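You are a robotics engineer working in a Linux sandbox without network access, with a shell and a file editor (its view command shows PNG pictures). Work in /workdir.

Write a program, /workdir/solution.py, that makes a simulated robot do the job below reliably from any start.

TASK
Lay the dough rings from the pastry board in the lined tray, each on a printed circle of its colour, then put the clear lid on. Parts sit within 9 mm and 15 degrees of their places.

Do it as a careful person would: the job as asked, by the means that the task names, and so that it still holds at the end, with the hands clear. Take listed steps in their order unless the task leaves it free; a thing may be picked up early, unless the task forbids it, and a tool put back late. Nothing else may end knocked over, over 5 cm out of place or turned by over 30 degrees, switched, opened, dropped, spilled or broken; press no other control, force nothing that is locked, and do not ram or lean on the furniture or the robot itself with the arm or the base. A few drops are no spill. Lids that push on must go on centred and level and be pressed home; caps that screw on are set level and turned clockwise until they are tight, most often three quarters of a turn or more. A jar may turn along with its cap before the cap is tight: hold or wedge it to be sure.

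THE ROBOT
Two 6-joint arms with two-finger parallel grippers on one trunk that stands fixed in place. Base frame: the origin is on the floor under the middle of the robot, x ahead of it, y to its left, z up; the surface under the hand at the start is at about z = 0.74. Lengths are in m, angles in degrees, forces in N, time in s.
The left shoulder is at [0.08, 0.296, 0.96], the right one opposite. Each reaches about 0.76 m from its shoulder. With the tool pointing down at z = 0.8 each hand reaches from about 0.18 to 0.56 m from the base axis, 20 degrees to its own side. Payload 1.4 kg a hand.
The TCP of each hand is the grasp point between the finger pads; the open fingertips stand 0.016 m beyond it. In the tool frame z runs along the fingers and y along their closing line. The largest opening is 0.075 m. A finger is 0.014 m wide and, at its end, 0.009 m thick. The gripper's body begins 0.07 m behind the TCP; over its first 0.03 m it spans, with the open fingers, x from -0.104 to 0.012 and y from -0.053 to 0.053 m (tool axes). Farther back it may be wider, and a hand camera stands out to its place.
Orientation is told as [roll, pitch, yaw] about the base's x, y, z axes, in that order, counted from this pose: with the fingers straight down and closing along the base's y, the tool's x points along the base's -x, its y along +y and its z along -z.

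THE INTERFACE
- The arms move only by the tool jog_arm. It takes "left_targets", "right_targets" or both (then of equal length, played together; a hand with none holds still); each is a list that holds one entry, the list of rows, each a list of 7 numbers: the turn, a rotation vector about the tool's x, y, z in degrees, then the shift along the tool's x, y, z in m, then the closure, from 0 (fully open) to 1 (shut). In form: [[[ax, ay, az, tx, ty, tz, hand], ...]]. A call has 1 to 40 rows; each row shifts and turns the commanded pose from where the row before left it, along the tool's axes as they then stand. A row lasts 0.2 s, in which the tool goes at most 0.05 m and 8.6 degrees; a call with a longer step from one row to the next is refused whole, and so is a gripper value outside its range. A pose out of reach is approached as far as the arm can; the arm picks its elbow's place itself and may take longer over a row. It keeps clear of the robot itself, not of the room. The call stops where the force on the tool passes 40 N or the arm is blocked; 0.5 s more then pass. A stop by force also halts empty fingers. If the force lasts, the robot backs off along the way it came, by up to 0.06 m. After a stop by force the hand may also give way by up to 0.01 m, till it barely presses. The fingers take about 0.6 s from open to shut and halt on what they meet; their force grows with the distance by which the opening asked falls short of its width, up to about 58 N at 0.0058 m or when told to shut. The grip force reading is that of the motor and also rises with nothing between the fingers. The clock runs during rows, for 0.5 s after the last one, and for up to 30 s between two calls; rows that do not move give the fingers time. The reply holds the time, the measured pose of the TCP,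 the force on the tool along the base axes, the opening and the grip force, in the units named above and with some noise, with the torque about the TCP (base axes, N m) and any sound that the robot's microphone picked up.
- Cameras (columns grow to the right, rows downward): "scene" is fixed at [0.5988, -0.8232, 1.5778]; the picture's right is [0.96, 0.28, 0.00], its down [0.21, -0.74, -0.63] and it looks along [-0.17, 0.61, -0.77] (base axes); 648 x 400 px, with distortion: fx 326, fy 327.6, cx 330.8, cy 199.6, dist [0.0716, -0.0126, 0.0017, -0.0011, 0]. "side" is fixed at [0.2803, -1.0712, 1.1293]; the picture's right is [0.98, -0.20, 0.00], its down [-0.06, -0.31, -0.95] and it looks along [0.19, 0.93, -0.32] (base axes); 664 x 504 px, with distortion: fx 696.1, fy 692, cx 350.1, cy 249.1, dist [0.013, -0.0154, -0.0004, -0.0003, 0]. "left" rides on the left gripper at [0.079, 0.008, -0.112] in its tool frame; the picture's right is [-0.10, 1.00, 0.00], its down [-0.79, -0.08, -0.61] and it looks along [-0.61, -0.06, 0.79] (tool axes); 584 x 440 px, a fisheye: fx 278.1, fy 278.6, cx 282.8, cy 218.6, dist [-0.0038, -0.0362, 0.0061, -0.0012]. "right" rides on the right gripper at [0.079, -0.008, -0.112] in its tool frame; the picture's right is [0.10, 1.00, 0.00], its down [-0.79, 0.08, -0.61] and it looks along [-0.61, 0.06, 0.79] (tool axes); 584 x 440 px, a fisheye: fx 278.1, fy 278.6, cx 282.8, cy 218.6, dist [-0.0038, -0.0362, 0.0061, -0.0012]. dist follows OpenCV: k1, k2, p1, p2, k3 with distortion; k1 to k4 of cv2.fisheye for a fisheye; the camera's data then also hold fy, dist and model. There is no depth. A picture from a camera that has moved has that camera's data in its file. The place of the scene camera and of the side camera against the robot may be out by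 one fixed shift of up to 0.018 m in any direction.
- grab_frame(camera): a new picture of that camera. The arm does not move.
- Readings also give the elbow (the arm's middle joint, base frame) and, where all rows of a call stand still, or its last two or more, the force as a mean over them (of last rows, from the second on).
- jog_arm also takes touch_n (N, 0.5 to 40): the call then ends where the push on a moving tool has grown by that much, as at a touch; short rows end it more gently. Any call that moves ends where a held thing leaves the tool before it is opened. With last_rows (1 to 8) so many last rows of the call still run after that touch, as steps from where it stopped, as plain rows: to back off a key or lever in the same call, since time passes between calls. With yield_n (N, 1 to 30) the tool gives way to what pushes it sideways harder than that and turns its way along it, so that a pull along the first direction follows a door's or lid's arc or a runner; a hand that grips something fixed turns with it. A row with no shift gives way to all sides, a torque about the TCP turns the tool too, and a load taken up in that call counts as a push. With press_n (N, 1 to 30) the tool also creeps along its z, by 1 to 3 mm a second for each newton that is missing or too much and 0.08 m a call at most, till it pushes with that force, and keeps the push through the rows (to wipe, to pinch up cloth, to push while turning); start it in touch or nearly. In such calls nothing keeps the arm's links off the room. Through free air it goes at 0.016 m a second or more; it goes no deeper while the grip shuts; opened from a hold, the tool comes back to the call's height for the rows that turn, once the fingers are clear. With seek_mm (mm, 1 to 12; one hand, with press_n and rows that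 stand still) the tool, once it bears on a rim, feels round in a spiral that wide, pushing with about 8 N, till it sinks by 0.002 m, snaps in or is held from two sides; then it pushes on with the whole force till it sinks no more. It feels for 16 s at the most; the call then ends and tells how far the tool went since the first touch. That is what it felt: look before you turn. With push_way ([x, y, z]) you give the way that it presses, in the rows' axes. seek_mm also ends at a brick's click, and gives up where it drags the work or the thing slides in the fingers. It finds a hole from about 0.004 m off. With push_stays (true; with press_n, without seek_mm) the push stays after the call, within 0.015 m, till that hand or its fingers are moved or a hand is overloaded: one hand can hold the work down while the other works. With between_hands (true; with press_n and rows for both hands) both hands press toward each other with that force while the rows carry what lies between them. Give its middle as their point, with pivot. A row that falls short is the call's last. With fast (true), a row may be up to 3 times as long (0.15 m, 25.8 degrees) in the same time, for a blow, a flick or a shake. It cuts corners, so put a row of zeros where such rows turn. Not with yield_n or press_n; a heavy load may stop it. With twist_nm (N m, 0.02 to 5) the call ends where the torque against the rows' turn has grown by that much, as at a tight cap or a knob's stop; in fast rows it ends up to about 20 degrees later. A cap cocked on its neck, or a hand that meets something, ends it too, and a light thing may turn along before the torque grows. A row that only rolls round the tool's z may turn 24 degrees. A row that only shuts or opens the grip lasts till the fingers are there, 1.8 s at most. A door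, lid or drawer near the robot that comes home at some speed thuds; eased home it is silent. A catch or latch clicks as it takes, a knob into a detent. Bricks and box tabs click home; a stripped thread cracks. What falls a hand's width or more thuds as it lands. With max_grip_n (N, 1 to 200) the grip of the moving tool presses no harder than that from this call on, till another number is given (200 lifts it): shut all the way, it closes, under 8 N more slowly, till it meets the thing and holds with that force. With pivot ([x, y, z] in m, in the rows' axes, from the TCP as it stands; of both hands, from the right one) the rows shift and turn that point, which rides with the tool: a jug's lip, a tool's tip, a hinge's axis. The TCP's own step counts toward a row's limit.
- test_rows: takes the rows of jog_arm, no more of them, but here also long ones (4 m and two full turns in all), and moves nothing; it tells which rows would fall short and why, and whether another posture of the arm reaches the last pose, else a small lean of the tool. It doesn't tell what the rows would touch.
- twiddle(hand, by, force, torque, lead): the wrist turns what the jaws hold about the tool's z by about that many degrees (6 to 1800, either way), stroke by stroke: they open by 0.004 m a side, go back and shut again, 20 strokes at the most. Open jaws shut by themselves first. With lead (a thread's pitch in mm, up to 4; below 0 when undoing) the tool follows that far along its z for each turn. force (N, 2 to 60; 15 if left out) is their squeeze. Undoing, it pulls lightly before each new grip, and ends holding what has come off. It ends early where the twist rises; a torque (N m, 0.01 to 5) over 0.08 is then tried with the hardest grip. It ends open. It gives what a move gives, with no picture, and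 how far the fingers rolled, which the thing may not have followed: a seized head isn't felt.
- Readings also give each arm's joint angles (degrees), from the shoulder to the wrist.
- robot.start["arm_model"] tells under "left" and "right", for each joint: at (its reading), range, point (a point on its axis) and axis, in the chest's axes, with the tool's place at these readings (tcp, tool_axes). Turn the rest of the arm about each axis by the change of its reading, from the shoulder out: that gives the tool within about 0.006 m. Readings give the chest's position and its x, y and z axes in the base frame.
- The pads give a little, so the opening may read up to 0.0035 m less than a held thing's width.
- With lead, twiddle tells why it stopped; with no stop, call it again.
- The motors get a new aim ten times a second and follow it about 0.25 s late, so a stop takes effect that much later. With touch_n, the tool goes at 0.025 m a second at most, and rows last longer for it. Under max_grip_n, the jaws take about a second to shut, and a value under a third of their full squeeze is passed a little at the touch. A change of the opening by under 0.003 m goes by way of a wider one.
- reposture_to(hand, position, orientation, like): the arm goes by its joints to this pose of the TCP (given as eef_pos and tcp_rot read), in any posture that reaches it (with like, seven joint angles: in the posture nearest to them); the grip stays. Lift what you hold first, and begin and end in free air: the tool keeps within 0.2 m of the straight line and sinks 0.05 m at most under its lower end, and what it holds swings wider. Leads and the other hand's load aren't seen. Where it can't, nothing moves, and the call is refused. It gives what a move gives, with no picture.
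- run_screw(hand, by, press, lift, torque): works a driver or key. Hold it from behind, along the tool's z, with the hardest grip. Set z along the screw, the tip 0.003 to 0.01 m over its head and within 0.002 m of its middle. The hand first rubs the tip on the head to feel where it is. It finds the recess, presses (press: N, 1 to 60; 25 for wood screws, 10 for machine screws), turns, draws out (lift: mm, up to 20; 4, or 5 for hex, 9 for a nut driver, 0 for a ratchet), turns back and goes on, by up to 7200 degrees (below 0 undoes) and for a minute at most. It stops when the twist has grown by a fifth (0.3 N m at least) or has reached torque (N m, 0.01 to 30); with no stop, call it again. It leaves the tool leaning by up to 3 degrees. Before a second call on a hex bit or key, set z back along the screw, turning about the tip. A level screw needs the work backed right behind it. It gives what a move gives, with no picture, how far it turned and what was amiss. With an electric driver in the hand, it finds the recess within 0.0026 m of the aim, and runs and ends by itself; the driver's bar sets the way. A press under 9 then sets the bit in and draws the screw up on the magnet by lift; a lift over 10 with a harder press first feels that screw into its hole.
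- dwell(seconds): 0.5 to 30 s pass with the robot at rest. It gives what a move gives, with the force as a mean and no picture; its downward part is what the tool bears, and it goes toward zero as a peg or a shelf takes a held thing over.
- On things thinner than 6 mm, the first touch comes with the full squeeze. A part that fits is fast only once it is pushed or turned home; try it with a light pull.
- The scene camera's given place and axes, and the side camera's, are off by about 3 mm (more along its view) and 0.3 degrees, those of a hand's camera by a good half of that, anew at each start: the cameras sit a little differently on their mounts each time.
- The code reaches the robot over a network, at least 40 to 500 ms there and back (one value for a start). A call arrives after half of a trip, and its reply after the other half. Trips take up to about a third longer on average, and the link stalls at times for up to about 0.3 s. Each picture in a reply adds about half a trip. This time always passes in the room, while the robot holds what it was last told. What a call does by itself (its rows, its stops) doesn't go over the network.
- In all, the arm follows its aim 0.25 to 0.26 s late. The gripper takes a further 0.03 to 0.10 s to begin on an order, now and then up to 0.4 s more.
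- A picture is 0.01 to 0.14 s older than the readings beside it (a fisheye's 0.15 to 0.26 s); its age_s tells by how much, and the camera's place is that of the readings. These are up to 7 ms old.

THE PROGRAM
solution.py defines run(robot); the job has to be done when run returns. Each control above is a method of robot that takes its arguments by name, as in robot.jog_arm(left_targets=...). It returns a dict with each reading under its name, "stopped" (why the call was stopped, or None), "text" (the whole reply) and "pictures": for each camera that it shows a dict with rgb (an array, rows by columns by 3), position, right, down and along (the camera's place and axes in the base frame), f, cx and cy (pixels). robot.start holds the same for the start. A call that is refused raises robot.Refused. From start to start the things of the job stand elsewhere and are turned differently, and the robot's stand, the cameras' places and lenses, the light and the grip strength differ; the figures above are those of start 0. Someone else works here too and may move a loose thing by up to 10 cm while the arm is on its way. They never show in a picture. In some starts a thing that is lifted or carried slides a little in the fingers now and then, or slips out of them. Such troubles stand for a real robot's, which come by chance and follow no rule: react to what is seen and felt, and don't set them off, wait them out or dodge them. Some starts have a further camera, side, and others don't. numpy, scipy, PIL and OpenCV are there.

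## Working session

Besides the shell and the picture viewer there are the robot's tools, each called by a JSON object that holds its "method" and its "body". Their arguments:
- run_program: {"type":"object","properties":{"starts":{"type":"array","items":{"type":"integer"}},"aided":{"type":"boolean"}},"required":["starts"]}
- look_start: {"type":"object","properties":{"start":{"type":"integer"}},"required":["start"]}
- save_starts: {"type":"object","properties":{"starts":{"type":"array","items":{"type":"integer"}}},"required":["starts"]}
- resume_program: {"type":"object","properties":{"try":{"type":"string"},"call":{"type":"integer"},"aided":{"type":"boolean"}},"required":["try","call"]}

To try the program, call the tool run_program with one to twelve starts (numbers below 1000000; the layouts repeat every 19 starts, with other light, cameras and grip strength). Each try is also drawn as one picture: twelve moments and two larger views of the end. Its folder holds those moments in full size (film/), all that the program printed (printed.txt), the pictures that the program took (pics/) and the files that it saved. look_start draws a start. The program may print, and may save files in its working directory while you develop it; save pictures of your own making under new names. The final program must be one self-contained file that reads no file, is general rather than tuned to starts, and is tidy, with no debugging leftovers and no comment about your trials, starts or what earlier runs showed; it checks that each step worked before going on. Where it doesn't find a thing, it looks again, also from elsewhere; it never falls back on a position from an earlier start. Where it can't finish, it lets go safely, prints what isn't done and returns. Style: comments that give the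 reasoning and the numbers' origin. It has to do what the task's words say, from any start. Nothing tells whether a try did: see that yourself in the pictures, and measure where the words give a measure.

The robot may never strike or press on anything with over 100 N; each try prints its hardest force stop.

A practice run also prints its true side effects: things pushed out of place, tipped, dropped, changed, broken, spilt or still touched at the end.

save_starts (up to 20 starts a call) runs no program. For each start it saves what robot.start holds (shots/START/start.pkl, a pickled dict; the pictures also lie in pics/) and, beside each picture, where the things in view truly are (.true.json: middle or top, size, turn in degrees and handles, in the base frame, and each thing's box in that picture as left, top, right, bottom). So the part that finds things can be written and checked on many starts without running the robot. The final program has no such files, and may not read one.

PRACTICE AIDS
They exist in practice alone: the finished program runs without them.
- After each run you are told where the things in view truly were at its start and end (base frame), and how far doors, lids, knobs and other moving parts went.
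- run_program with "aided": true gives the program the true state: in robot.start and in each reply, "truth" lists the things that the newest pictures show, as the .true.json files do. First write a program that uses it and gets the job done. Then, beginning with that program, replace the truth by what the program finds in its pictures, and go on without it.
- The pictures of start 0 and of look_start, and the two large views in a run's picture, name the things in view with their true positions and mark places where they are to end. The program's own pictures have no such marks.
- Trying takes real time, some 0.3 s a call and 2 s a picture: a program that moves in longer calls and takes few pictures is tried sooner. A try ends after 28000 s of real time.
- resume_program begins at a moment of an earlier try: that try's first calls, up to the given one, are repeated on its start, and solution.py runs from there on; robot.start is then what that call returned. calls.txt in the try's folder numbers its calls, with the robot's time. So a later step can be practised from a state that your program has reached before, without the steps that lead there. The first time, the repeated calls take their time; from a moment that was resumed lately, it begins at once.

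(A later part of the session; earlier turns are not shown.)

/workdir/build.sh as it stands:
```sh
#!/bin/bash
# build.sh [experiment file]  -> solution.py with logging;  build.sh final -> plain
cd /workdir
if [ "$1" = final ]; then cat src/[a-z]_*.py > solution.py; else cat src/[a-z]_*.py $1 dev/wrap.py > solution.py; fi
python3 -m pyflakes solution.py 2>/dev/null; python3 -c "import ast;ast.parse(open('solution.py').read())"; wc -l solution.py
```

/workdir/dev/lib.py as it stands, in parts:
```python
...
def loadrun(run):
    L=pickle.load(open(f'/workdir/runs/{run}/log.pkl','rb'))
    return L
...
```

```bash
cd /workdir; sed -n 290,570p src/f_job.py
```

```text
        return seat if seat[:3, 0] @ lid[:3, 0] > 0 else seat @ pose(turn(2, np.pi), 0)

    def lid_sits(self, lid):
        """Its lips leave it 3 to 5 mm of play in the tray; one that rides on the tray's rim lifts that side by 9 mm."""
        corners = np.array([(x, y, 0) for x in (-1, 1) for y in (-1, 1)]) * (*LID_HALF, 0)
        off = carry(lid, corners) - carry(self.lid_seat(lid), corners)
        return np.linalg.norm(off.mean(0)[:2]) < 0.007 and np.abs(off[:, :2]).max() < 0.012 and np.abs(off[:, 2]).max() < 0.006

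    def take_lid(self, lid):
        # The grasp, in the lid's axes: the jaws close across the handle, at a tilt that reaches both places.
        grasps = aim(0.013 * UP, heading(np.array([0, np.pi])[:, None], np.arange(0, 37, 4) * DEG)).reshape(-1, 4, 4)
        costs = np.array([sum(reach_cost(self.belief, arm, at @ grasps) for at in (lid, self.lid_seat(lid)))
                          + 3 * grasps[:, 0, 2] ** 2 + (arm.side < 0) for arm in self.arms])
        if costs.min() >= NO_WAY:
            raise Setback("the lid lies out of reach")
        which, grasp = np.unravel_index(costs.argmin(), costs.shape)
        arm, grasp = self.arms[which], grasps[grasp]
        arm.set_opening(0.055)
        self.travel(arm, raised(lid @ grasp, 0.09))
        for height in (0.03, 0.001):
            view = arm.view()
            self.lid_at = lid[:3, 3]
            lid, _ = view.fit_lid(lid, (0.01, 0.01, 0.004, 0.015, 0.015, 0.05))
            if lid is None:
                raise Setback("the lid is not where it was")
            lid = self.look_through(arm, view, lid)
            arm.go(raised(lid @ grasp, height), stride=0.012)
        arm.trim(lid @ grasp, across=0.002)
        arm.grip(0, LID_GRIP)
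        if not HeldLid.WIDTH[0] < (width := arm.opening) < HeldLid.WIDTH[1]:
            arm.grip(0.055)
            raise Setback(f"the jaws closed to {width:.3f} m, not on the lid's handle")
        self.held, arm.load = HeldLid(arm, lid), LID_WEIGHT

    def seat_lid(self):
        held, arm = self.held, self.held.arm
        clear = LID_LIP + 0.045   # over the tray's rim, for the way across
        for _ in range(2):        # straight up, then level as it is seen to hang
            lid = arm.tool @ held.in_hand
            level = turn(2, np.arctan2(lid[1, 0], lid[0, 0]))
            arm.go(held.tool_for(pose(level, (*lid[:2, 3], TRAY_TOP_Z + clear))), stride=0.012)
            self.look(arm)
        for height in (clear, LID_LIP + 0.018, LID_LIP + 0.004):
            seat = self.lid_seat(lid)
            arm.go(held.tool_for(raised(seat, height)), stride=0.015)
            self.look(arm)
            if self.belief.cell_colours is None:
                arm.go(raised(arm.tool, clear - height), stride=0.012)
                raise Setback("the tray has moved")
        goal = held.tool_for(self.lid_seat(lid))
        ends = carry(held.in_hand, [(0.1, 0, 0), (-0.1, 0, 0)])
        arm.trim(raised(goal, LID_LIP + 0.003), ends, across=0.002, height=0.005)
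        arm.go(goal, stride=0.006, free=False)
        self.lid_tries += 1
        self.let_go(0.008)

    def let_go(self, lower_by):
        """Hand the load's weight over to what lies under it, press lightly, open and draw back."""
        held, arm = self.held, self.held.arm
        arm.load = 0
        arm.go(raised(arm.tool, -lower_by), stride=0.006, free=False)
        arm.grip(held.WIDTH[1] + 0.019)
        self.lose_hold()
        arm.go(raised(arm.tool, 0.07), stride=0.015)

    def lose_hold(self):
        """The hand is empty now; what it held is to be sought under it."""
        under = carry(self.held.arm.tool, self.held.middle)
        if isinstance(self.held, HeldLid):
            self.lid_at = under
        else:
            self.belief.lost_at = under
        self.held.arm.load, self.held = 0, None

    # -- what to do next

    def free_for_ring(self, point, but=None, gap=-0.004):
        return all(np.linalg.norm((self.belief.place(ring) - point)[:2]) > 2 * RING_RADIUS + gap
                   for ring in self.belief.rings if ring is not but)

    def seat_of(self, cell):
        return self.belief.cells()[cell] + TUBE_HEIGHT * UP

    def spot_on(self, cell):
        """Where to lay a ring on a circle: up to 3 mm off its middle, away from neighbours that lie too near."""
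        seat, push = self.seat_of(cell), np.zeros(3)
        for ring in self.belief.rings:
            away = (seat - self.belief.place(ring)) * (1, 1, 0)
            push += unit(away) * max(2 * RING_RADIUS + 0.005 - np.linalg.norm(away), 0)
        return seat + unit(push) * min(np.linalg.norm(push), 0.003)

    def loose_rings(self):
        """Rings that don't lie flat on a circle of their colour.  Of the task's 9 mm, 3 are kept for the
        pictures' errors; for a ring that has been laid three times, half as much."""
        belief, loose = self.belief, []
        for ring in belief.rings:
            off = belief.place(ring) - self.seat_of(belief.cell_colours == ring.colour)
            if np.linalg.norm(off[:, :2], axis=1).min() > (0.006 if ring.layings < 3 else 0.0075) or off[0, 2] > 0.007:
                loose.append(ring)
        return loose

    def cell_for(self, ring):
        """Its own circle if it lies near one, else the farthest free one of its colour: then the camera,
        which hangs low behind the hand at long reach, passes over empty paper."""
        belief = self.belief
        cells = [cell for cell in np.flatnonzero(belief.cell_colours == ring.colour) if self.free_for_ring(self.seat_of(cell), ring)]
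        own = [cell for cell in cells if ring in belief.rings and np.linalg.norm(self.seat_of(cell) - belief.place(ring)) < 0.03]
        return max(own or cells, key=lambda cell: self.seat_of(cell)[0], default=None)

    def resting_places(self, but=None):
        """Flat, free places between the arms where a ring can wait: on the board, or else on the table."""
        places = []
        for x, y in itertools.product(np.arange(0.3, 0.6, 0.035), np.arange(-0.06, 0.25, 0.035)):
            point = np.array([x, y, 0])
            edge = box_distance(point, self.belief.board) if self.belief.board else 1
            if (edge < -0.032 or edge > 0.055) and box_distance(point, self.belief.tray_box()) > 0.06:
                point[2] = self.belief.level_at(point)[0] + TUBE_HEIGHT
                if self.free_for_ring(point, but, gap=0.015):
                    places.append(point)
        return places

    def plan(self, rings):
        """The best next move with one of these rings, as (cost, ring, function that makes the move), or None."""
        belief, memory = self.belief, {}

        def by_tilt(arm, point, but=None):
            key = arm.side, tuple(point), but
            if key not in memory:
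                memory[key] = Grasps(belief, arm, point, but).by_tilt
            return memory[key]

        def onward(costs):
            """For each tilt of taking, the least cost of setting down."""
            return (costs + tilt_change_cost(TILTS, TILTS[:, None])).min(1)

        moves, hard, places = [], [], self.resting_places()
        for ring in rings:
            cell = self.cell_for(ring)
            in_hand = ring not in belief.rings
            near_goal = ring if in_hand or box_distance(belief.place(ring), belief.tray_box()) < 0 else None
            laying = [onward(by_tilt(arm, self.seat_of(cell) + FALLS[1] * UP, near_goal)) if cell is not None else 0 * TILTS for arm in self.arms]
            # Far circles go first, and rings that gave trouble last.
            priority = 3 * ring.failures - (0 if cell is None else 60 * self.seat_of(cell)[0])
            if in_hand:
                as_held = np.where(np.arange(len(TILTS)) == np.abs(TILTS - self.held.tilt).argmin(), 0, NO_WAY)
                taking = [as_held + NO_WAY * (arm is not self.held.arm) for arm in self.arms]
            else:
                taking = [by_tilt(arm, belief.place(ring), ring) for arm in self.arms]
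            for arm, take, lay in zip(self.arms, taking, laying):
                extra = priority + 0.7 * (arm is not self.active)
                if cell is not None and (cost := (take + lay).min()) < NO_WAY:
                    moves.append((cost + extra, ring, partial(self.carry_ring, arm, ring, lay, cell, None)))
                for place in places if take.min() < NO_WAY and (cell is not None or near_goal) else []:
                    rest = onward(by_tilt(arm, place))
                    later = min((by_tilt(other, place) + costs).min() for other, costs in zip(self.arms, laying))
                    if (cost := (take + rest).min() + later) < NO_WAY:
                        cost += RELAY_COST + extra + (place[2] < BOARD_Z + 0.002)
                        moves.append((cost, ring, partial(self.carry_ring, arm, ring, rest, None, place)))
            if not in_hand and cell is not None and np.min(taking) > RELAY_COST:
                hard.append((ring, priority + 2 * RELAY_COST))
        for ring, extra in hard:   # a draw is mostly followed by a relay; planning one takes long, so only where it may win
            for arm in self.arms:
                far = np.linalg.norm((belief.place(ring) - column_of(arm.side))[:2]) > 0.58
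                if far and all(move[0] > extra + 2 for move in moves) and (way := way_to_draw(belief, arm, ring)):
                    moves.append((way[0] + extra, ring, partial(self.draw_nearer, arm, ring, *way[1:])))
        return min(moves, key=lambda move: move[0], default=None)

    def empty_cells(self):
        laid = [self.belief.place(ring) for ring in set(self.belief.rings) - set(self.loose_rings())]
        return [cell for cell in range(len(CELLS)) if all(np.linalg.norm(self.seat_of(cell) - p) > 0.02 for p in laid)]

    def rings_to_lay(self):
        wanted = self.belief.cell_colours[self.empty_cells()]
        return [ring for ring in self.loose_rings() if ring.colour in wanted and ring.failures < 6]

    def inspect_tray(self):
        for ahead, swing in ((-0.06, -8), (0.09, 8)):
            self.look_at(self.belief.cells().mean(0) + (ahead, 0, 0), swing)
        self.inspected = True

    def step_with_rings(self):
        """Do the next thing for the rings; False if there is nothing more to do for them."""
        belief = self.belief
        rings = [self.held.ring] if self.held else self.rings_to_lay()
        if belief.lost_at is not None and not self.held:
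            point, belief.lost_at = belief.lost_at, None
            for swing in (0, 12, -12):
                if not swing or len(belief.rings) < len(CELLS):
                    self.look_at(point, swing)
        elif not self.held and not self.inspected and any(ring.layings for ring in rings):
            self.inspect_tray()   # a slanting look can be millimetres off: none is laid again without one from above
        elif move := self.plan(rings):
            self.inspected = False
            try:
                move[2]()
            except Setback:
                move[1].failures += 1
                raise
        elif self.held:
            self.set_down()
        elif not self.inspected:
            self.inspect_tray()
        elif self.empty_cells() and self.surveys < 4:
            self.survey()
        else:
            return False
        return True

    def step_with_lid(self):
        """Do the next thing for the lid; False if there is nothing more to do for it."""
        if not self.held:
            lid = self.find_lid()
            if self.belief.cell_colours is None:
                raise Setback("the tray has moved")
            self.lid_is_on = self.lid_sits(lid)
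            if self.lid_is_on or self.lid_tries >= 4:
                return False
            self.take_lid(lid)
        self.seat_lid()
        return True

    def set_down(self):
        """Put the load down right where it is; the soft arm stops with a few newtons on whatever is there."""
        middle = carry(self.held.arm.tool, self.held.middle)
        self.let_go(middle[2] - self.belief.level_at(middle)[0] - TUBE_HEIGHT)

    def recover(self):
        """After a setback: learn whether the hand still holds its load, and lift it clear."""
        arm = self.active or self.arms[0]
        arm.read(arm.robot.dwell(seconds=1))
        if self.load_is_gone():
            self.lose_hold()
        attempt(arm.go, *self.rise(arm))

    def work(self):
        """First the rings, then the lid.  Gives what isn't done."""
        undone, stages = {}, [self.step_with_rings, self.step_with_lid]

        def step():
            if self.belief.cell_colours is None:
                self.find_tray()
            elif not stages[0]():
                if stages.pop(0) == self.step_with_rings:
                    undone.update({cell: f"a {COLOURS[self.belief.cell_colours[cell]]} circle has no ring on it"
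                                   for cell in self.empty_cells()})

        setbacks = 0
        for _ in range(MOST_STEPS):
            if stages and setbacks < MOST_SETBACKS:
                setbacks = 0 if attempt(step) else setbacks + 1
                if setbacks:
                    self.recover()
        return list(undone.values()) + ["the rings are not all laid"] * (len(stages) == 2) + ["the lid is not on"] * (not self.lid_is_on)


def attempt(action, *arguments):
    """Whether an action went through; a setback is told."""
    try:
        action(*arguments)
        return True
    except Setback as setback:
        print("Setback:", setback)
        return False


def run(robot):
    job = Job(robot)
    attempt(job.survey)
    undone = job.work()
    if job.held:
        attempt(job.set_down)
    for _ in range(3):   # the hand must end clear, even if its way up is stopped once or twice
        if not job.active or attempt(job.park, job.active):
            break
    print("Not done: " + "; ".join(undone) if undone else "The rings lie on their circles and the lid is on.")
```

```bash
cd /workdir; cat dev/wrap.py dev/e7.py dev/lib.py dev/t5.py dev/an12.py; ls dev
```

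```text
# ================= development logging (not part of the final program)
import pickle, time, traceback
LOG=[]; EV=[]
np.set_printoptions(precision=1,suppress=True,linewidth=220)
class Rec:
    def __init__(s,r): s._r=r; s.start=r.start; s.Refused=r.Refused; s.t=0; s.truth=r.start.get('truth'); s.n=0
    def __getattr__(s,n):
        f=getattr(s._r,n)
        def call(**k):
            r=f(**k); s.n+=1; s.t=r.get('time_s',s.t); s.last=r
            if r.get('truth'): s.truth=r['truth']
            LOG.append((n,k,r))
            if s.t>1900: raise SystemExit('time cap')
            return r
        return call
def ev(*a): EV.append(' '.join(['%3d %5.0f'%(ROB.n,ROB.t),*map(str,a)]))
def _patch():
    see,match,pick,lay,trim,follow,chk,grip,plan=Belief.see,Belief.match,Job.pick,Job.lay,Arm.trim,Arm.follow,HeldRing.find_in,Arm.grip,Job.plan
    info={}
    def match2(s,*a):
        r=match(s,*a); info['m']=(len(r),len(a[-1])); return r
    def see2(s,arm,view):
        T0=arm.tool; old={r:s.place(r) for r in s.rings}; info['m']=None
        SNAP.append(dict(n=ROB.n,hand=arm.hand,q=arm.q.copy(),way=arm.last_way.copy(),opening=arm.opening,cam0=view.camera,grey=np.median(arm.greys,0),rings=[(r.colour,s.place(r)) for r in s.rings],clear=np.packbits(view.clear>0)))
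        see(s,arm,view); SNAP[-1].update(cam=view.camera,tool=arm.tool,cells=s.cells(),board=s.board)
        ch=['+%d%s'%(r.colour,(s.place(r)*1000).round()) for r in s.rings if r not in old]+['-%d%s'%(r.colour,(p*1000).round()) for r,p in old.items() if r not in s.rings]+['~%d%s'%(r.colour,(s.place(r)-p)*1000) for r,p in old.items() if r in s.rings and np.linalg.norm(s.place(r)-p)>.003 and len(SNAP)>11]
        ev('  see',arm.hand[0],info['m'],len(s.rings),'T' if s.cell_colours is not None else '-',(arm.tool[:3,3]-T0[:3,3])*1000,*ch)
    def pick2(s,arm,ring,tc):
        g=Grasps(s.belief,arm,s.belief.place(ring),ring); c,R,o=g.best(tc)
        ev('PICK',arm.hand,COLOURS[ring.colour],(s.belief.place(ring)*1000).round(),'cost %.1f'%c,'yaw/tilt',round(np.arctan2(-R[0,1],R[1,1])/DEG),round(np.arctan2(-R[2,0],-R[2,2])/DEG),'open %.0f'%(o*1000)); pick(s,arm,ring,tc); ev('  held',s.held.middle*1000,'%.0f'%(s.held.tilt/DEG))
    def lay2(s,target):
        h=s.held; c,R,o,fl=min([(*Grasps(s.belief,h.arm,target()+f*UP,h.ring).best(tilt_change_cost(TILTS,h.tilt)),f) for f in FALLS],key=lambda w:w[0]+((w[3]-FALLS[0])/.004)**2)
        ev('LAY',(target()*1000).round(),fl,'cost %.1f'%c,'yaw/tilt',round(np.arctan2(-R[0,1],R[1,1])/DEG),round(np.arctan2(-R[2,0],-R[2,2])/DEG),'open %.0f'%(o*1000)); lay(s,target)
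        ev('  laid off',(s.belief.place(h.ring)-target())*1000 if h.ring in s.belief.rings else 'lost')
    def trim2(s,goal,points=(GRASP,),**k):
        m=lambda:(carry(s.tool,np.array(points))-carry(goal,np.array(points))).ravel()*1000
        a=m(); n=ROB.n; r=trim(s,goal,points,**k); ev('  trim',a,'->',m(),ROB.n-n); return r
    def follow2(s,path,free=True):
        q0=s.q.copy(); follow(s,path,free)
        if not len(path): return
        bl=s.belief.state[s.belief.part(s.side)][BACKLASH]
        MOVES.append(dict(n=ROB.n,hand=s.hand,q0=q0,q=s.q.copy(),goal=path[-1],cmd=inverse(s.side,s.command),miss=s.q+bl*s.last_way-path[-1],free=free,rows=len(path),way=s.last_way.copy()))
    def chk2(s,view):
        h=s; m=h.middle.copy(); T=h.arm.tool; c=view.clear; view.clear=np.ones_like(c); f=view.fit_ring(h.ring.colour,carry(T,m),T[:3,:3]@h.axis); view.clear=c
        chk(s,view); ev('  inhand',(carry(np.linalg.inv(T),f[0])*1000,round(f[1],2)) if f else None,'->',h.middle*1000)
    def grip2(s,*a,**k):
        grip(s,*a,**k); ev('  grip',s.opening,ROB.last[s.hand+'_grip_force'],'at',carry(s.tool,GRASP)*1000)
    def plan2(s,rings):
        t=time.process_time(); r=plan(s,rings); ev('plan',len(rings),'%.1fs'%(time.process_time()-t),r and '%.1f'%r[0]); return r
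    Belief.see,Belief.match,Job.pick,Job.lay,Arm.trim,Arm.follow,HeldRing.find_in,Arm.grip,Job.plan=see2,match2,pick2,lay2,trim2,follow2,chk2,grip2,plan2
SNAP=[]; MOVES=[]
_run=run
def run(robot):
    global ROB
    ROB=Rec(robot); _patch()
    try: _run(ROB)
    except SystemExit as e: print('dev stop:',e)
    except Exception: EV.append(traceback.format_exc()); print(traceback.format_exc()[-1500:])
    finally:
        if ROB.truth:
            r=robot.grab_frame(camera='scene'); LOG.append(('grab_frame',{},r)); T=r['truth']; t=[t for t in T if 'tray' in t['name']][0]; t0=[t for t in robot.start['truth'] if 'tray' in t['name']][0]
            C=carry(pose(turn(2,(t['yaw']+90)*DEG),(*t['centre'][:2],.752)),np.c_[CELLS*CELL_PITCH,np.zeros(15)]); o=[]
            for g in T:
                if 'ring' in g['name']:
                    c=COLOURS.index(g['name'].split()[0]); d=(np.array(g['centre'])-C[(2-c)*5:(3-c)*5])*1000; k=np.linalg.norm(d,axis=1).argmin(); o.append(((2-c)*5+k,np.linalg.norm(d[k]),d[k].round().astype(int)))
            o.sort(key=lambda a:a[0]); ev('TRUE',*[f'{k}:{d}' for k,_,d in o]); print('TRUE n',len(o),'worst %.1f'%max(a[1] for a in o),'mean %.1f'%np.mean([a[1] for a in o]),'tray',((np.array(t['centre'])-t0['centre'])*1000)[:2])
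        open('events.txt','w').write('\n'.join(EV)+'\n')
        for n,k,r in LOG:
            for p in r.get('pictures',{}).values(): p['rgb']=cv2.imencode('.png',p['rgb'])[1]
        pickle.dump(dict(start=robot.start,log=LOG,snap=SNAP,moves=MOVES),open('log.pkl','wb'))
_fl=View.fit_lid
def _fl2(s,lid,doubt):
    r,n=_fl(s,lid,doubt); ev('  fitlid',n,*((r[:3,3]*1000,Rotation.from_matrix(r[:3,:3]).as_rotvec()/DEG,'change',difference(lid,r)[1]*1000,difference(lid,r)[0]/DEG) if r is not None else ('none',))); return r,n
View.fit_lid=_fl2
_dn=Job.draw_nearer
def _dn2(s,arm,ring,a,b,op,tip):
    ev('DRAW',arm.hand,s.belief.place(ring)*1000,'to',carry(b,tip)*1000,op,Rotation.from_matrix(a[:3,:3]).as_euler('ZYZ',degrees=True),Rotation.from_matrix(b[:3,:3]).as_euler('ZYZ',degrees=True),s.belief.readings_for(arm.side,a)/DEG)
    _dn(s,arm,ring,a,b,op,tip); ev('  drawn',s.belief.place(ring)*1000 if ring in s.belief.rings else 'lost')
Job.draw_nearer=_dn2
def attempt(action,*a):
    try: action(*a); return True
    except Setback as e: ev('SETBACK',e); print('%.0f'%ROB.t,'Setback:',str(e)[:110]); return False
_ls=Job.lid_sits
def _ls2(s,lid):
    r=_ls(s,lid); a,b=difference(s.lid_seat(lid),lid); ev('LIDSITS',r,b*1000,a/DEG); return r
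Job.lid_sits=_ls2
_sv=Job.survey
def _sv2(s): ev('SURVEY'); _sv(s); ev('  board',s.belief.board,'tray',s.belief.state[TRAY]*1000)
Job.survey=_sv2
_fl3=Job.find_lid
def _fl4(s):
    if not s.lid_tries and s.lid_at is None: ev('OFFS',*[(lambda d:(d[np.linalg.norm(d,axis=1).argmin()]*1000).round().astype(int))(s.belief.place(r)-s.belief.cells()-TUBE_HEIGHT*UP) for r in s.belief.rings])
    return _fl3(s)
Job.find_lid=_fl4

# full job; the believed tray (with the rings in it) is displaced three times, as if someone had moved the real one
_job_run=run
def run(robot):
    rng=np.random.default_rng(int(robot.start['left_eef_pos'][0]*1e4)); n={'pick':0,'lid':0}
    def shove(B,d,yaw):
        c=B.cells().mean(0); box=B.tray_box(); box=(box[0].copy(),box[1],box[2])
        for r in B.rings:
            if box_distance(B.place(r),box)<0: B.state[B.slot(r)]=c+turn(2,yaw)@(B.place(r)-c)+(*d,0)
        B.state[TRAY][:3]+=(*d,yaw); ev('SHOVE',np.array(d)*1000,yaw/DEG); print('%.0f'%ROB.t,'shove',np.array(d)*1000,round(yaw/DEG))
    def rand():
        a=rng.uniform(0,2*np.pi); return rng.uniform(.02,.09)*np.array([np.cos(a),abs(np.sin(a))*-1]),rng.choice([0,rng.uniform(-8,8)*DEG])
    pick,take=Job.pick,Job.take_lid; k1,k2=rng.integers(1,5),rng.integers(7,14)
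    def pick2(s,*a):
        pick(s,*a); n['pick']+=1
        if n['pick']==k1: shove(s.belief,*rand())
        if n['pick']==k2: shove(s.belief,*(rand() if rng.random()<.5 else ((rng.choice([-.0587,.0587]),0),0)))
    def take2(s,lid):
        take(s,lid); n['lid']+=1
        if n['lid']==1: shove(s.belief,*(rand() if rng.random()<.6 else ((rng.choice([-.0587,.0587]),0),0)))
    Job.pick,Job.take_lid=pick2,take2
    _job_run(robot)
import sys,pickle,time,glob
exec(''.join(open(f).read() for f in sorted(glob.glob('/workdir/src/[a-z]_*.py'))))
np.set_printoptions(precision=2,suppress=True,linewidth=220)
def loadrun(run):
    L=pickle.load(open(f'/workdir/runs/{run}/log.pkl','rb'))
    return L
def pic(L,n):
    while L['log'][n-1][0]!='grab_frame': n-=1
    r=L['log'][n-1][2]; p=dict(list(r['pictures'].values())[0]); p['rgb']=cv2.imdecode(p['rgb'],1); return p
def snapview(L,s,final=True):
    p=pic(L,s['n']); v=View(p,s['grey'],s['cam' if final else 'cam0']); v.clear=np.unpackbits(s['clear'])[:v.clear.size].reshape(v.clear.shape).astype(np.float32); v.rgb=p['rgb']; return v
def show(ims,name='a',per=3,scale=1):
    ims=list(ims)
    while len(ims)%per and len(ims)>per: ims.append(0*ims[0])
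    m=np.vstack([np.hstack(ims[i:i+per]) for i in range(0,len(ims),per)])[...,::-1]
    cv2.imwrite(f'/workdir/view/{name}.png',cv2.resize(m,None,fx=scale,fy=scale,interpolation=cv2.INTER_AREA if scale<1 else cv2.INTER_CUBIC))
from lib import *
L=loadrun(sys.argv[1]); S=L['snap']; ims=[]
for n in map(int,sys.argv[2:]):
    s=min(S,key=lambda s:abs(s['n']-n))
    p=pic(L,s['n']); v=View(p,s['grey'],s['cam']); v.clear=np.unpackbits(s['clear'])[:v.clear.size].reshape(v.clear.shape).astype(np.float32)
    rings=v.rings([]); circles=v.circles(rings); im=p['rgb'].copy(); im[v.clear<.5]=im[v.clear<.5]//2+(40,0,40)
    for fs,col in ((rings,(255,0,0)),(circles,(0,0,255))):
        for f in fs: cv2.putText(im,str(f[0]),tuple(map(int,v.project(f[1])+(-4,4))),0,.45,col,2)
    cv2.putText(im,str(s['n']),(5,20),0,.7,(255,255,0),2); ims.append(im)
show(ims,per=3)
from lib import *
L=loadrun(sys.argv[1]); last={}
for i,(n,k,r) in enumerate(L['log']):
    for t in r.get('truth') or []:
        if t['name'].startswith(sys.argv[2]):
            c=np.array(t['centre'])
            if np.linalg.norm(c[:2]-eval(sys.argv[3]))<float(sys.argv[4]) and not any(np.linalg.norm(c-p)<.002 for p in last.values()): last[i]=c; print(i+1,r['time_s'],c*1000,t.get('size'))
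005_start0.pkl
005_start3.pkl
an1.py
an10.py
an11.py
an12.py
an2.py
an3.py
an4.py
an5.py
an6.py
an7.py
an8.py
an9.py
base.py
col.py
det0.py
e1.py
e2.py
e3.py
e4.py
e5.py
e6.py
e7.py
exp_lay.py
geo.py
kin.py
lay.py
layouts.pkl
layouts.py
lib.py
mont.py
off1.py
paper.py
s7.py
t.py
t10.py
t2.py
t3.py
t4.py
t5.py
t6.py
t7.py
t8.py
t9.py
v1.py
wrap.py
x1.py
```

```bash
cd /workdir; cp -r src /tmp/src_bak5; ./build.sh final; ls runs/020_start125 | head; grep -n -E "SETBACK|PICK|SHOVE|DRAW|SURVEY|grip|LAY" runs/020_start125/events.txt | cut -c1-170 | head -150
```

```text
1779 solution.py
calls.txt
events.txt
film
film.png
log.pkl
pics
printed.txt
solution.py
1:  0     0 SURVEY
15: 28    45 PICK right cocoa [452. 176. 757.] cost 2.0 yaw/tilt 45 37 open 64
19: 38    68   grip 0.0506 8.1 at [452.8 174.3 756.6]
21: 38    68 LAY [628. -99. 752.] 0.003 cost 1.0 yaw/tilt 19 37 open 64
27: 45    79   grip 0.0644 0.1 at [ 628.8 -101.6  755.3]
31: 47    81 PICK right pandan [378. 105. 756.] cost 5.7 yaw/tilt 52 34 open 73
35: 54    94   grip 0.0489 7.5 at [379.6 105.7 756.5]
37: 54    94 SHOVE [-70.8 -14.3] -3.5766231242795428
38: 54    94 LAY [ 551. -187.  752.] 0.006 cost 4.0 yaw/tilt 37 34 open 57
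41: 56    98 SETBACK the place for a ring has moved or is taken
43: 58   101 LAY [ 565. -168.  752.] 0.006 cost 5.4 yaw/tilt -39 34 open 57
46: 60   106 SETBACK the place for a ring has moved or is taken
50: 64   114 LAY [ 627. -163.  752.] 0.006 cost 7.8 yaw/tilt 44 34 open 57
56: 70   122   grip 0.0568 0.0 at [ 625.2 -161.5  756.3]
61: 74   127 PICK right plain [482.  77. 759.] cost 6.6 yaw/tilt 78 43 open 62
65: 83   142   grip 0.0511 6.7 at [484.3  75.8 758.2]
67: 83   142 LAY [627. -35. 752.] 0.006 cost 4.8 yaw/tilt 43 43 open 57
73: 92   155   grip 0.057 0.0 at [626.7 -33.9 763.5]
77: 94   157 PICK right plain [374. 175. 758.] cost 2.4 yaw/tilt 75 30 open 73
80: 98   163 SETBACK a ring is not where it was
83:103   177 PICK right plain [446. 135. 758.] cost 2.0 yaw/tilt 48 30 open 73
87:111   196   grip 0.051 10.0 at [445.2 134.8 756.7]
89:111   196 LAY [568. -36. 752.] 0.006 cost 1.5 yaw/tilt 52 30 open 59
95:118   206   grip 0.0603 0.0 at [567.  -34.4 760.1]
99:120   209 PICK right cocoa [372. 245. 758.] cost 4.0 yaw/tilt 66 40 open 63
103:127   221   grip 0.0504 7.8 at [372.8 247.3 757.8]
105:127   221 LAY [ 568. -101.  752.] 0.003 cost 1.6 yaw/tilt 33 40 open 61
111:134   233   grip 0.0605 0.0 at [573.  -98.5 759.4]
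115:136   235 PICK left cocoa [595.  84. 756.] cost 1.6 yaw/tilt -22 34 open 69
119:145   255   grip 0.05 11.1 at [598.8  85.7 759.3]
121:145   255 LAY [ 510. -100.  752.] 0.003 cost 0.8 yaw/tilt -36 34 open 67
127:151   264   grip 0.0666 0.0 at [ 508.9 -101.1  756.1]
131:153   266 PICK left plain [359. 363. 761.] cost 2.0 yaw/tilt 12 24 open 73
135:160   283   grip 0.0107 12.0 at [364.1 362.5 760.7]
136:161   285   grip 0.0731 0.1 at [364.5 361.9 761.7]
137:161   285 SETBACK the jaws closed to 0.011 m, not on a ring
145:175   304 PICK left plain [638. 428. 749.] cost 2.0 yaw/tilt 12 30 open 73
149:182   316   grip 0.0499 7.2 at [640.5 427.2 750.5]
151:182   316 LAY [509. -35. 752.] 0.006 cost 1.5 yaw/tilt -49 30 open 59
157:188   328   grip 0.059 0.0 at [511.2 -36.4 761.6]
161:190   330 PICK left pandan [447. 247. 756.] cost 0.0 yaw/tilt -8 12 open 63
165:197   342   grip 0.0484 7.3 at [449.3 245.4 759.3]
167:197   342 LAY [405. 115. 757.] 0.003 cost 0.0 yaw/tilt -28 12 open 73
173:203   350   grip 0.0726 0.1 at [406.2 113.1 763.1]
177:205   352 PICK right pandan [405. 115. 757.] cost 2.8 yaw/tilt 50 24 open 73
181:213   372   grip 0.0503 11.2 at [406.4 118.  756.5]
183:213   372 LAY [ 567. -163.  752.] 0.006 cost 2.6 yaw/tilt 45 24 open 58
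189:219   382   grip 0.0572 0.1 at [ 570.6 -160.4  759.4]
195:225   390 PICK left cocoa [446. 320. 758.] cost 0.5 yaw/tilt 3 24 open 72
199:233   407   grip 0.0497 6.1 at [448.2 319.8 760.4]
201:233   407 LAY [451. -99. 752.] 0.003 cost 0.3 yaw/tilt -34 24 open 64
207:239   418   grip 0.0645 0.0 at [ 452.6 -101.2  759.3]
211:241   420 PICK left pandan [594. 174. 756.] cost 4.5 yaw/tilt -13 43 open 73
215:250   435   grip 0.0497 8.6 at [597.6 171.6 759.4]
217:250   435 LAY [ 510. -163.  752.] 0.006 cost 3.0 yaw/tilt -46 43 open 58
223:259   449   grip 0.0582 0.1 at [ 513.1 -166.8  762.1]
227:261   451 PICK left cocoa [550. 428. 747.] cost 0.3 yaw/tilt 9 18 open 73
231:270   469   grip 0.0485 12.0 at [551.2 431.  750.3]
233:270   469 LAY [ 393. -100.  752.] 0.003 cost 0.3 yaw/tilt -20 18 open 64
239:278   483   grip 0.0644 0.0 at [ 396.6 -102.4  765.5]
243:280   485 PICK left pandan [524. 253. 756.] cost 3.5 yaw/tilt -6 34 open 73
247:287   499   grip 0.0481 6.8 at [528.7 254.1 759.7]
249:287   499 SHOVE [-58.7   0. ] 0.0
250:287   499 LAY [ 392. -163.  752.] 0.006 cost 2.6 yaw/tilt -48 34 open 59
256:295   512   grip 0.0588 0.1 at [ 395.9 -168.3  763.1]
266:310   537 PICK left plain [416. 396. 748.] cost 4.2 yaw/tilt 69 30 open 63
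270:318   557   grip 0.0 41.4 at [413.  396.4 752.3]
271:319   558   grip 0.0633 0.1 at [419.5 395.7 753.2]
272:319   558 SETBACK the jaws closed to 0.000 m, not on a ring
279:332   581 DRAW left [750.7 287.6 746.7] to [692.7 288.7 756.7] 0.02 [ -1. 134. -90.] [ -1. 140. -90.] [-3.7 73.8 50.6  4.8 86.7 86.5]
288:347   619 PICK left pandan [701. 287. 747.] cost 4.6 yaw/tilt -1 40 open 73
292:355   639   grip 0.0497 8.1 at [708.4 288.  750.7]
294:355   639 LAY [ 451. -162.  752.] 0.006 cost 3.4 yaw/tilt -44 40 open 58
295:356   644 SETBACK the left arm stopped: stopped in row 21 (left hand): the held thing left the tool; the commanded pose is now the measured one
302:369   667 PICK left plain [396. 366. 752.] cost 3.8 yaw/tilt 53 30 open 62
306:383   691   grip 0.0506 6.0 at [410.1 367.  759.3]
308:383   691 LAY [451. -35. 752.] 0.003 cost 3.1 yaw/tilt -47 34 open 58
314:390   704   grip 0.0577 0.0 at [456.7 -40.  762. ]
320:397   718 PICK right plain [453. -40. 754.] cost 3.3 yaw/tilt 45 30 open 61
324:408   735   grip 0.0502 5.3 at [454.6 -38.4 751.8]
326:408   735 LAY [451. -33. 752.] 0.006 cost 2.7 yaw/tilt 46 30 open 58
332:415   743   grip 0.0571 0.1 at [452.1 -30.9 758.9]
336:417   746 PICK left plain [412. 395. 751.] cost 2.8 yaw/tilt -21 18 open 73
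338:420   756 SETBACK a ring is not where it was
343:428   766 DRAW left [767.7  98.5 749.5] to [663.9 128.1 759.5] 0.02 [-10.9 120.  -90. ] [-15.9 140.  -90. ] [ 13.   80.4  47.7 -13.3  91.8  91.1]
350:437   786 PICK left plain [670. 124. 750.] cost 4.1 yaw/tilt -16 37 open 67
354:445   801   grip 0.0508 9.2 at [673.7 123.1 749.4]
356:445   801 LAY [393. -33. 752.] 0.006 cost 3.0 yaw/tilt -45 34 open 58
362:451   811   grip 0.0578 0.0 at [394.3 -34.3 759.3]
368:458   825 SURVEY
382:481   863 SURVEY
396:505   913 SURVEY
422:538   975   grip 0.0197 35.8 at [ 498.5 -375.7  757.2]
423:538   975 SHOVE [-58.7   0. ] 0.0
430:545   987 SETBACK the tray has moved
437:554  1000 SETBACK the right arm stopped: right hand out of reach, approached as far as the arm can
455:580  1034   grip 0.0448 0.1 at [ 514.8 -110.1  798.6]
467:592  1054   grip 0.0198 34.7 at [ 516.9 -110.8  803.2]
479:608  1072   grip 0.0448 0.2 at [ 514.4 -112.7  796.4]
491:619  1091   grip 0.0198 35.2 at [ 516.4 -115.4  801.4]
503:632  1106   grip 0.0446 0.1 at [ 517.9 -113.6  802.5]
515:643  1124   grip 0.0196 34.5 at [ 518.3 -114.5  802.9]
527:656  1139   grip 0.0447 0.0 at [ 521.2 -110.4  797.7]
```

```bash
cd /workdir/dev; export OMP_NUM_THREADS=1; sed -n 128,146p ../runs/020_start125/events.txt | cut -c1-200; python3 t5.py 020_start125 154 156 162 164 168 170; python3 an12.py 020_start125 plain "(0.38,0.37)" 0.06
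```

```text
153   266   see l (12, 12) 15 T [-0.3 -0.3 -1.5]
153   266   laid off [-4.   2.  -0.2]
153   266 plan 9 0.6s -28.5
153   266 PICK left plain [359. 363. 761.] cost 2.0 yaw/tilt 12 24 open 73
155   272   see l (3, 3) 15 T [-1.  -1.8 -1.3]
157   274   see l (2, 2) 15 T [-0.3 -0.3 -0.2]
158   276   trim [-0.6 -0.2  0.2] -> [-0.6 -0.2  0.2] 0
160   283   grip 0.0107 12.0 at [364.1 362.5 760.7]
161   285   grip 0.0731 0.1 at [364.5 361.9 761.7]
161   285 SETBACK the jaws closed to 0.011 m, not on a ring
165   291   see l (11, 11) 14 T [1.3 1.  0.4] -0[359. 364. 759.]
167   294   see l (10, 11) 14 T [-0.6 -0.1 -0.1]
169   296   see l (7, 7) 14 T [0.7 0.2 0.1]
171   299   see l (11, 13) 14 T [ 0.2 -0.1  0.5]
173   301   see l (11, 12) 14 T [-0.6  0.1 -0.2]
175   304   see l (7, 8) 14 T [ 0.2  0.3 -0. ]
175   304 plan 8 0.5s -28.6
175   304 PICK left plain [638. 428. 749.] cost 2.0 yaw/tilt 12 30 open 73
177   308   see l (2, 2) 14 T [-1.3 -0.2 -0.7]
1 2.4 [374. 368. 756.] [0.051, 0.052, 0.016]
160 283.1 [410. 373. 765.] [0.051, 0.052, 0.016]
318 556.7 [404. 370. 755.] [0.051, 0.052, 0.016]
379 685.6 [406. 370. 755.] [0.051, 0.052, 0.016]
382 689.8 [410. 370. 755.] [0.051, 0.052, 0.016]
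383 691.4 [420. 368. 756.] [0.051, 0.052, 0.016]
```

View /workdir/view/a.png

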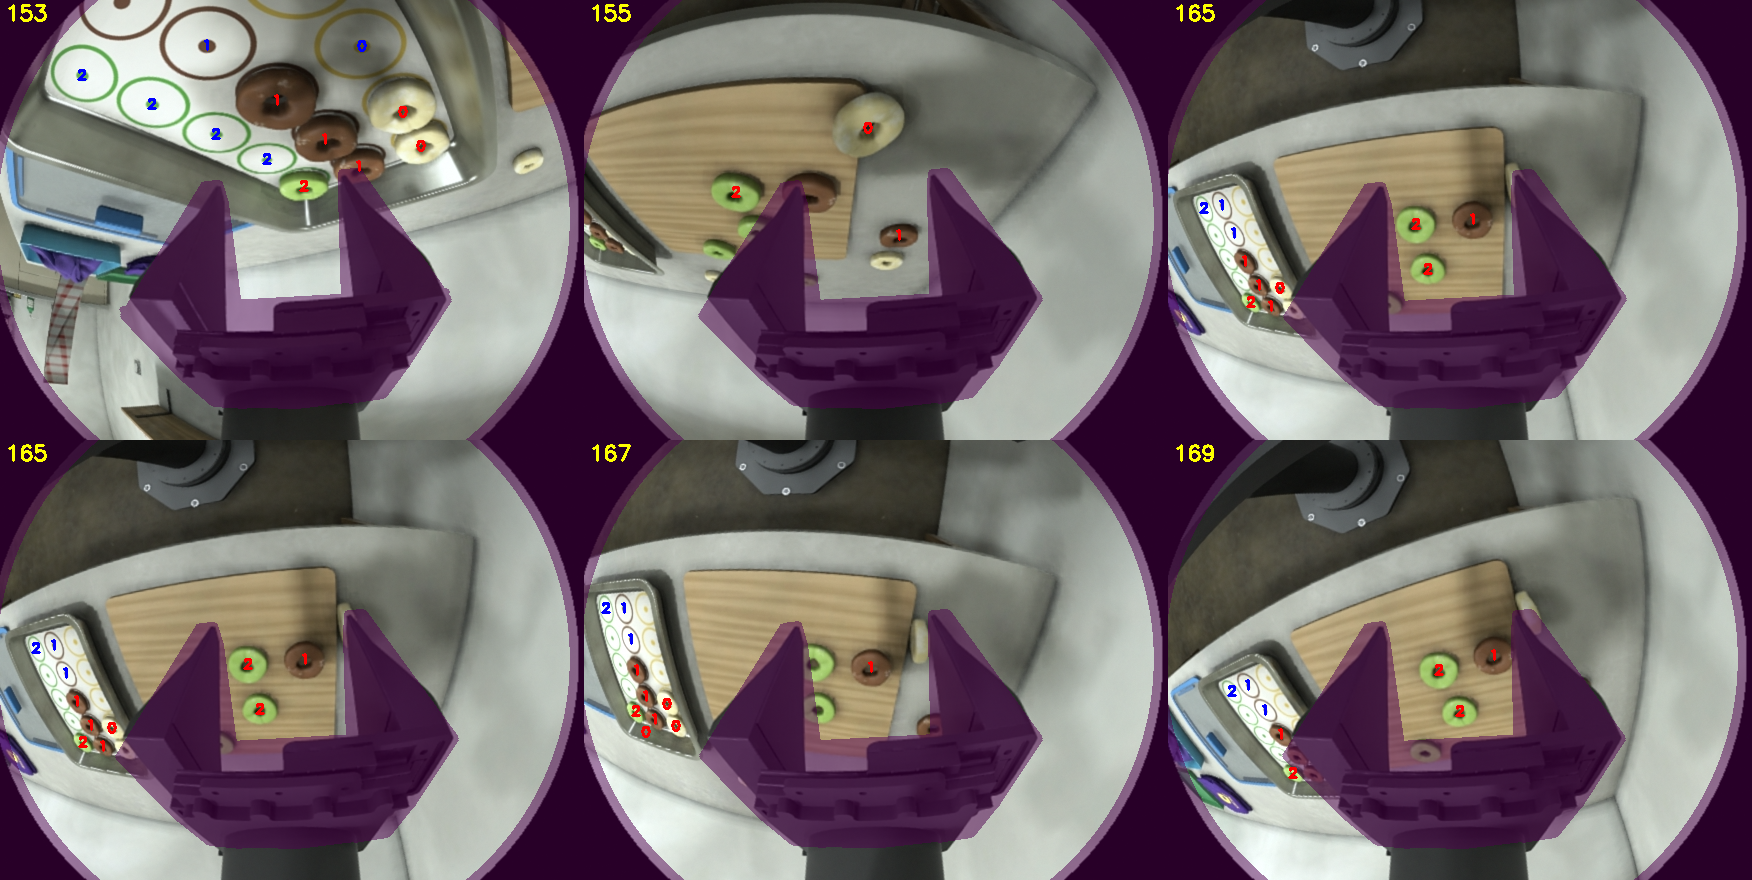

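```bash
cd /workdir/dev; export OMP_NUM_THREADS=1; grep -n -B8 -A6 "passed\|force" ../runs/020_start124/events.txt | cut -c1-220 | head -60; cat > /tmp/q.py <<'E'
import sys; sys.path.insert(0,'/workdir/dev')
from lib import *
L=loadrun('020_start124')
for i,(n,k,r) in enumerate(L['log']):
    if r.get('stopped'):
        for j in range(i-5,i+3):
            n,k,r=L['log'][j]
            print(j+1,n,r.get('time_s'),r.get('left_eef_pos'),r.get('left_force'),r.get('left_opening'),r.get('left_joint angles'),r.get('stopped'))
E
python3 /tmp/q.py; cat layouts.py | head -40
```

```text
133-153   296   grip 0.0627 0.1 at [ 364.8 -145.4  753.3]
134-155   298   see l (12, 12) 15 T [-0.  -0.2 -0. ]
135-155   298   laid off [-3.9 -0.7 -0.1]
136-155   298 plan 8 1.0s -21.0
137-155   298 PICK left pandan [347. 374. 747.] cost 4.4 yaw/tilt 9 40 open 64
138-157   306   see l (4, 4) 15 T [-0.2 -0.7  0.6]
139-159   308   see l (2, 2) 15 T [-0.1  0.1  1. ]
140-160   310   trim [-1.8 -0.5  0.4] -> [-1.8 -0.5  0.4] 0
141:162   314 SETBACK the left arm stopped: stopped in row 1 (left hand): the force on the tool passed its limit at 40 N (the readings are from after the stop); the commanded pose is now the measured one
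142-164   318 plan 8 1.0s -21.0
143-164   318 PICK left pandan [438. 207. 756.] cost 4.4 yaw/tilt -2 40 open 73
144-168   324   see l (1, 1) 15 T [-0.1  0.1 -0.1]
145-170   326   see l (2, 2) 15 T [ 0.2 -0.1  0. ]
146-171   328   trim [-0.8 -0.9  1. ] -> [-0.8 -0.9  1. ] 0
147-173   332   grip 0.0486 7.7 at [438.9 205.7 757.3]
157 grab_frame None None None None None None
158 jog_arm 308.3 [0.3555, 0.3701, 0.7803] [1.0, 0.5, 3.9] 0.0627 [-15.1, 11.2, 0.0, 156.1, -27.1, 85.4, -5.3] None
159 grab_frame None None None None None None
160 jog_arm 310.3 [0.3547, 0.3701, 0.7587] [0.9, -0.5, 2.9] 0.0627 [-15.2, 18.3, 0.0, 156.7, -34.5, 85.2, -5.2] None
161 jog_arm 311.8 [0.3549, 0.3704, 0.7564] [-5.5, -2.0, 10.8] 0.0627 [-15.2, 19.0, 0.0, 156.7, -35.1, 85.3, -5.2] None
162 jog_arm 314.0 [0.3562, 0.3709, 0.7567] [-1.1, -0.8, 3.4] 0.0514 [-15.2, 19.2, 0.0, 156.7, -35.8, 85.3, -5.2] stopped in row 1 (left hand): the force on the tool passed its limit at 40 N (the readings are from after the stop); the commanded pose is now the measured one
163 dwell 315.7 [0.3561, 0.3709, 0.7567] [-1.7, -0.2, 3.3] 0.0514 [-15.2, 19.2, 0.0, 156.7, -35.8, 85.3, -5.2] None
164 jog_arm 317.6 [0.3586, 0.3695, 0.8337] [0.5, 1.0, -4.0] 0.0493 [-14.9, -3.0, 0.0, 151.8, -9.1, 85.3, -5.2] None
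from lib import *
import json
out={}; ims=[]
for i in range(19):
    th={}
    for k in (i,i+19):
        for f in glob.glob(f'/workdir/shots/{k}/pics/*.true.json'):
            for t in json.load(open(f))['things']:
                if not any(n==t['name'] and np.linalg.norm(np.array(c)-t['centre'])<.02 for n,c in th): th[(t['name'],tuple(t['centre']))]=t
    T=list(th.values())
    s=pickle.load(open(f'/workdir/shots/{i}/start.pkl','rb')); p=s['pictures']['scene']
    x,y=np.meshgrid(np.arange(0.1,0.9,.0025),np.arange(.6,-.7,-.0025)); P=np.stack([x,y,0*x+.749],-1)
    C=camera_pose(p); loc=(P-C[:3,3])@C[:3,:3]
    px=cv2.projectPoints(loc.reshape(-1,3),np.zeros(3),np.zeros(3),np.array([[p['f'],0,p['cx']],[0,p['fy'],p['cy']],[0,0,1.]]),np.array(p['dist'],float))[0].reshape(*x.shape,2).astype(np.float32)
    im=cv2.remap(p['rgb'],px[...,0],px[...,1],cv2.INTER_LINEAR)
    rings=[(COLOURS.index(t['name'].split()[0]),t['centre']) for t in T if 'ring' in t['name']]
    tr=[t for t in T if 'tray' in t['name']][0]
    out[i]=dict(rings=rings,tray=(tr['centre'],tr['yaw']),names={t['name'] for t in T})
    for c,q in rings: cv2.circle(im,(int((q[0]-.1)/.0025),int((.6-q[1])/.0025)),10,(255,0,0) if q[2]<.75 else (0,0,255),1)
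    cv2.circle(im,(int((.06-.1)/.0025),int((.6-.3)/.0025)),int(.68/.0025),(255,255,0),1)
    cv2.putText(im,str(i),(5,20),0,.7,(255,255,255),2); ims.append(im)
    print(i,len(rings),out[i]['tray'],out[i]['names'] if i==0 else '')
pickle.dump(out,open('layouts.pkl','wb'))
show(ims,per=7,scale=.85)
```

```bash
cd /workdir; ls runs/*/events.txt | wc -l; grep -c "" /dev/null; for f in runs/*/events.txt; do if grep -q "left the tool\|slipped out" $f; then echo "== $f"; grep -B7 "left the tool\|slipped out" $f | grep -E "PICK|grip|held|SETBACK|inhand" | cut -c1-150; fi; done | head -150
```

```text
72
0
== runs/010_start45/events.txt
482   829 PICK right pandan [632.   3. 748.] cost 11.1 yaw/tilt 10 40 open 73
490   851   grip 0.0495 5.8 at [637.9   8.2 749.3]
490   851   held [ 7.1 -0.   5.6] 41
491   854 SETBACK the right arm stopped: stopped in row 12 (right hand): the held thing left the tool; the commanded pose is now the measured one
== runs/010_start48/events.txt
514  1043   grip 0.0507 8.9 at [186.9 304.3 759.1]
514  1043   held [-2.3  0.   9.3] -30
516  1047   inhand (array([ 1.8, -0.5,  4.5]), np.float64(0.67)) -> [ 1.8 -0.5  4.5]
517  1051 SETBACK the left arm stopped: stopped in row 7 (left hand): the held thing left the tool; the commanded pose is now the measured one
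== runs/010_start50/events.txt
1716  3370 PICK right plain [ 595. -159.  753.] cost 10.3 yaw/tilt 51 34 open 58
1723  3382   grip 0.0505 7.5 at [ 595.8 -156.2  756. ]
1723  3382   held [ 4.  -0.  10.9] 35
1724  3385 SETBACK the right arm stopped: stopped in row 10 (right hand): the held thing left the tool; the commanded pose is now the measured one
1734  3401 PICK right plain [ 534. -152.  753.] cost 8.4 yaw/tilt 53 12 open 58
1745  3421   grip 0.0465 9.0 at [ 536.4 -146.4  765. ]
1745  3421   held [ 8.4 -0.  19.2] 15
1746  3423 SETBACK the right arm stopped: stopped in row 4 (right hand): the held thing left the tool; the commanded pose is now the measured one
== runs/012_start60/events.txt
394   887 PICK right plain [ 676. -176.  748.] cost 42.8 yaw/tilt 47 43 open 57
405   908   grip 0.0516 5.4 at [ 673.4 -174.9  760. ]
405   908   held [14.2  0.  11.7] 49
406   911 SETBACK the right arm stopped: stopped in row 6 (right hand): the held thing left the tool; the commanded pose is now the measured one
== runs/016_start89/events.txt
292   606 PICK right cocoa [372. 115. 757.] cost 1.9 yaw/tilt 59 24 open 73
301   631   grip 0.0498 7.1 at [374.8 116.4 758.7]
301   631   held [ 4.2  0.  10.1] 25
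302   634 SETBACK the right arm stopped: stopped in row 12 (right hand): the held thing left the tool; the commanded pose is now the measured one
== runs/016_start90/events.txt
335   683 PICK right plain [233. 129. 755.] cost 8.1 yaw/tilt 86 30 open 73
342   699   grip 0.0498 7.4 at [237.8 131.6 756.7]
342   699   held [3.3 0.  9.2] 31
343   701 SETBACK the right arm stopped: stopped in row 4 (right hand): the held thing left the tool; the commanded pose is now the measured one
== runs/016_start91/events.txt
140   276 PICK right cocoa [239. 154. 751.] cost 4.9 yaw/tilt 98 34 open 73
147   292   grip 0.0488 7.8 at [244.  159.6 755.3]
147   292   held [6.3 0.  9.5] 36
148   297 SETBACK the right arm stopped: stopped in row 19 (right hand): the held thing left the tool; the commanded pose is now the measured one
== runs/018_start112/events.txt
144   312 PICK left plain [359. 404. 748.] cost 2.7 yaw/tilt 7 24 open 73
152   334   grip 0.051 7.6 at [359.5 406.5 749.1]
152   334   held [ 1.1 -0.   9.5] 24
153   338 SETBACK the left arm stopped: stopped in row 10 (left hand): the held thing left the tool; the commanded pose is now the measured one
== runs/018_start131/events.txt
120   218 PICK left cocoa [467. 317. 753.] cost 2.4 yaw/tilt 2 30 open 73
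129   240   grip 0.0443 7.4 at [475.  312.5 758. ]
129   240   held [9.2 0.  8.4] 32
130   242 SETBACK the left arm stopped: stopped in row 5 (left hand): the held thing left the tool; the commanded pose is now the measured one
== runs/018_start96/events.txt
195   453 PICK left cocoa [359. 225. 757.] cost 2.3 yaw/tilt -14 30 open 73
202   472   grip 0.0487 9.7 at [359.1 225.1 755. ]
202   472   held [-1.1 -0.   7.1] 30
203   477 SETBACK the left arm stopped: stopped in row 20 (left hand): the held thing left the tool; the commanded pose is now the measured one
== runs/019_start12/events.txt
 59   114   grip 0.0199 37.6 at [ 571.8 -378.   789.6]
 60   117 SETBACK the right arm stopped: stopped in row 9 (right hand): the held thing left the tool; the commanded pose is now the measured one
== runs/020_start125/events.txt
347   619 PICK left pandan [701. 287. 747.] cost 4.6 yaw/tilt -1 40 open 73
355   639   grip 0.0497 8.1 at [708.4 288.  750.7]
355   639   held [ 5.7  0.  10.5] 41
356   644 SETBACK the left arm stopped: stopped in row 21 (left hand): the held thing left the tool; the commanded pose is now the measured one
```

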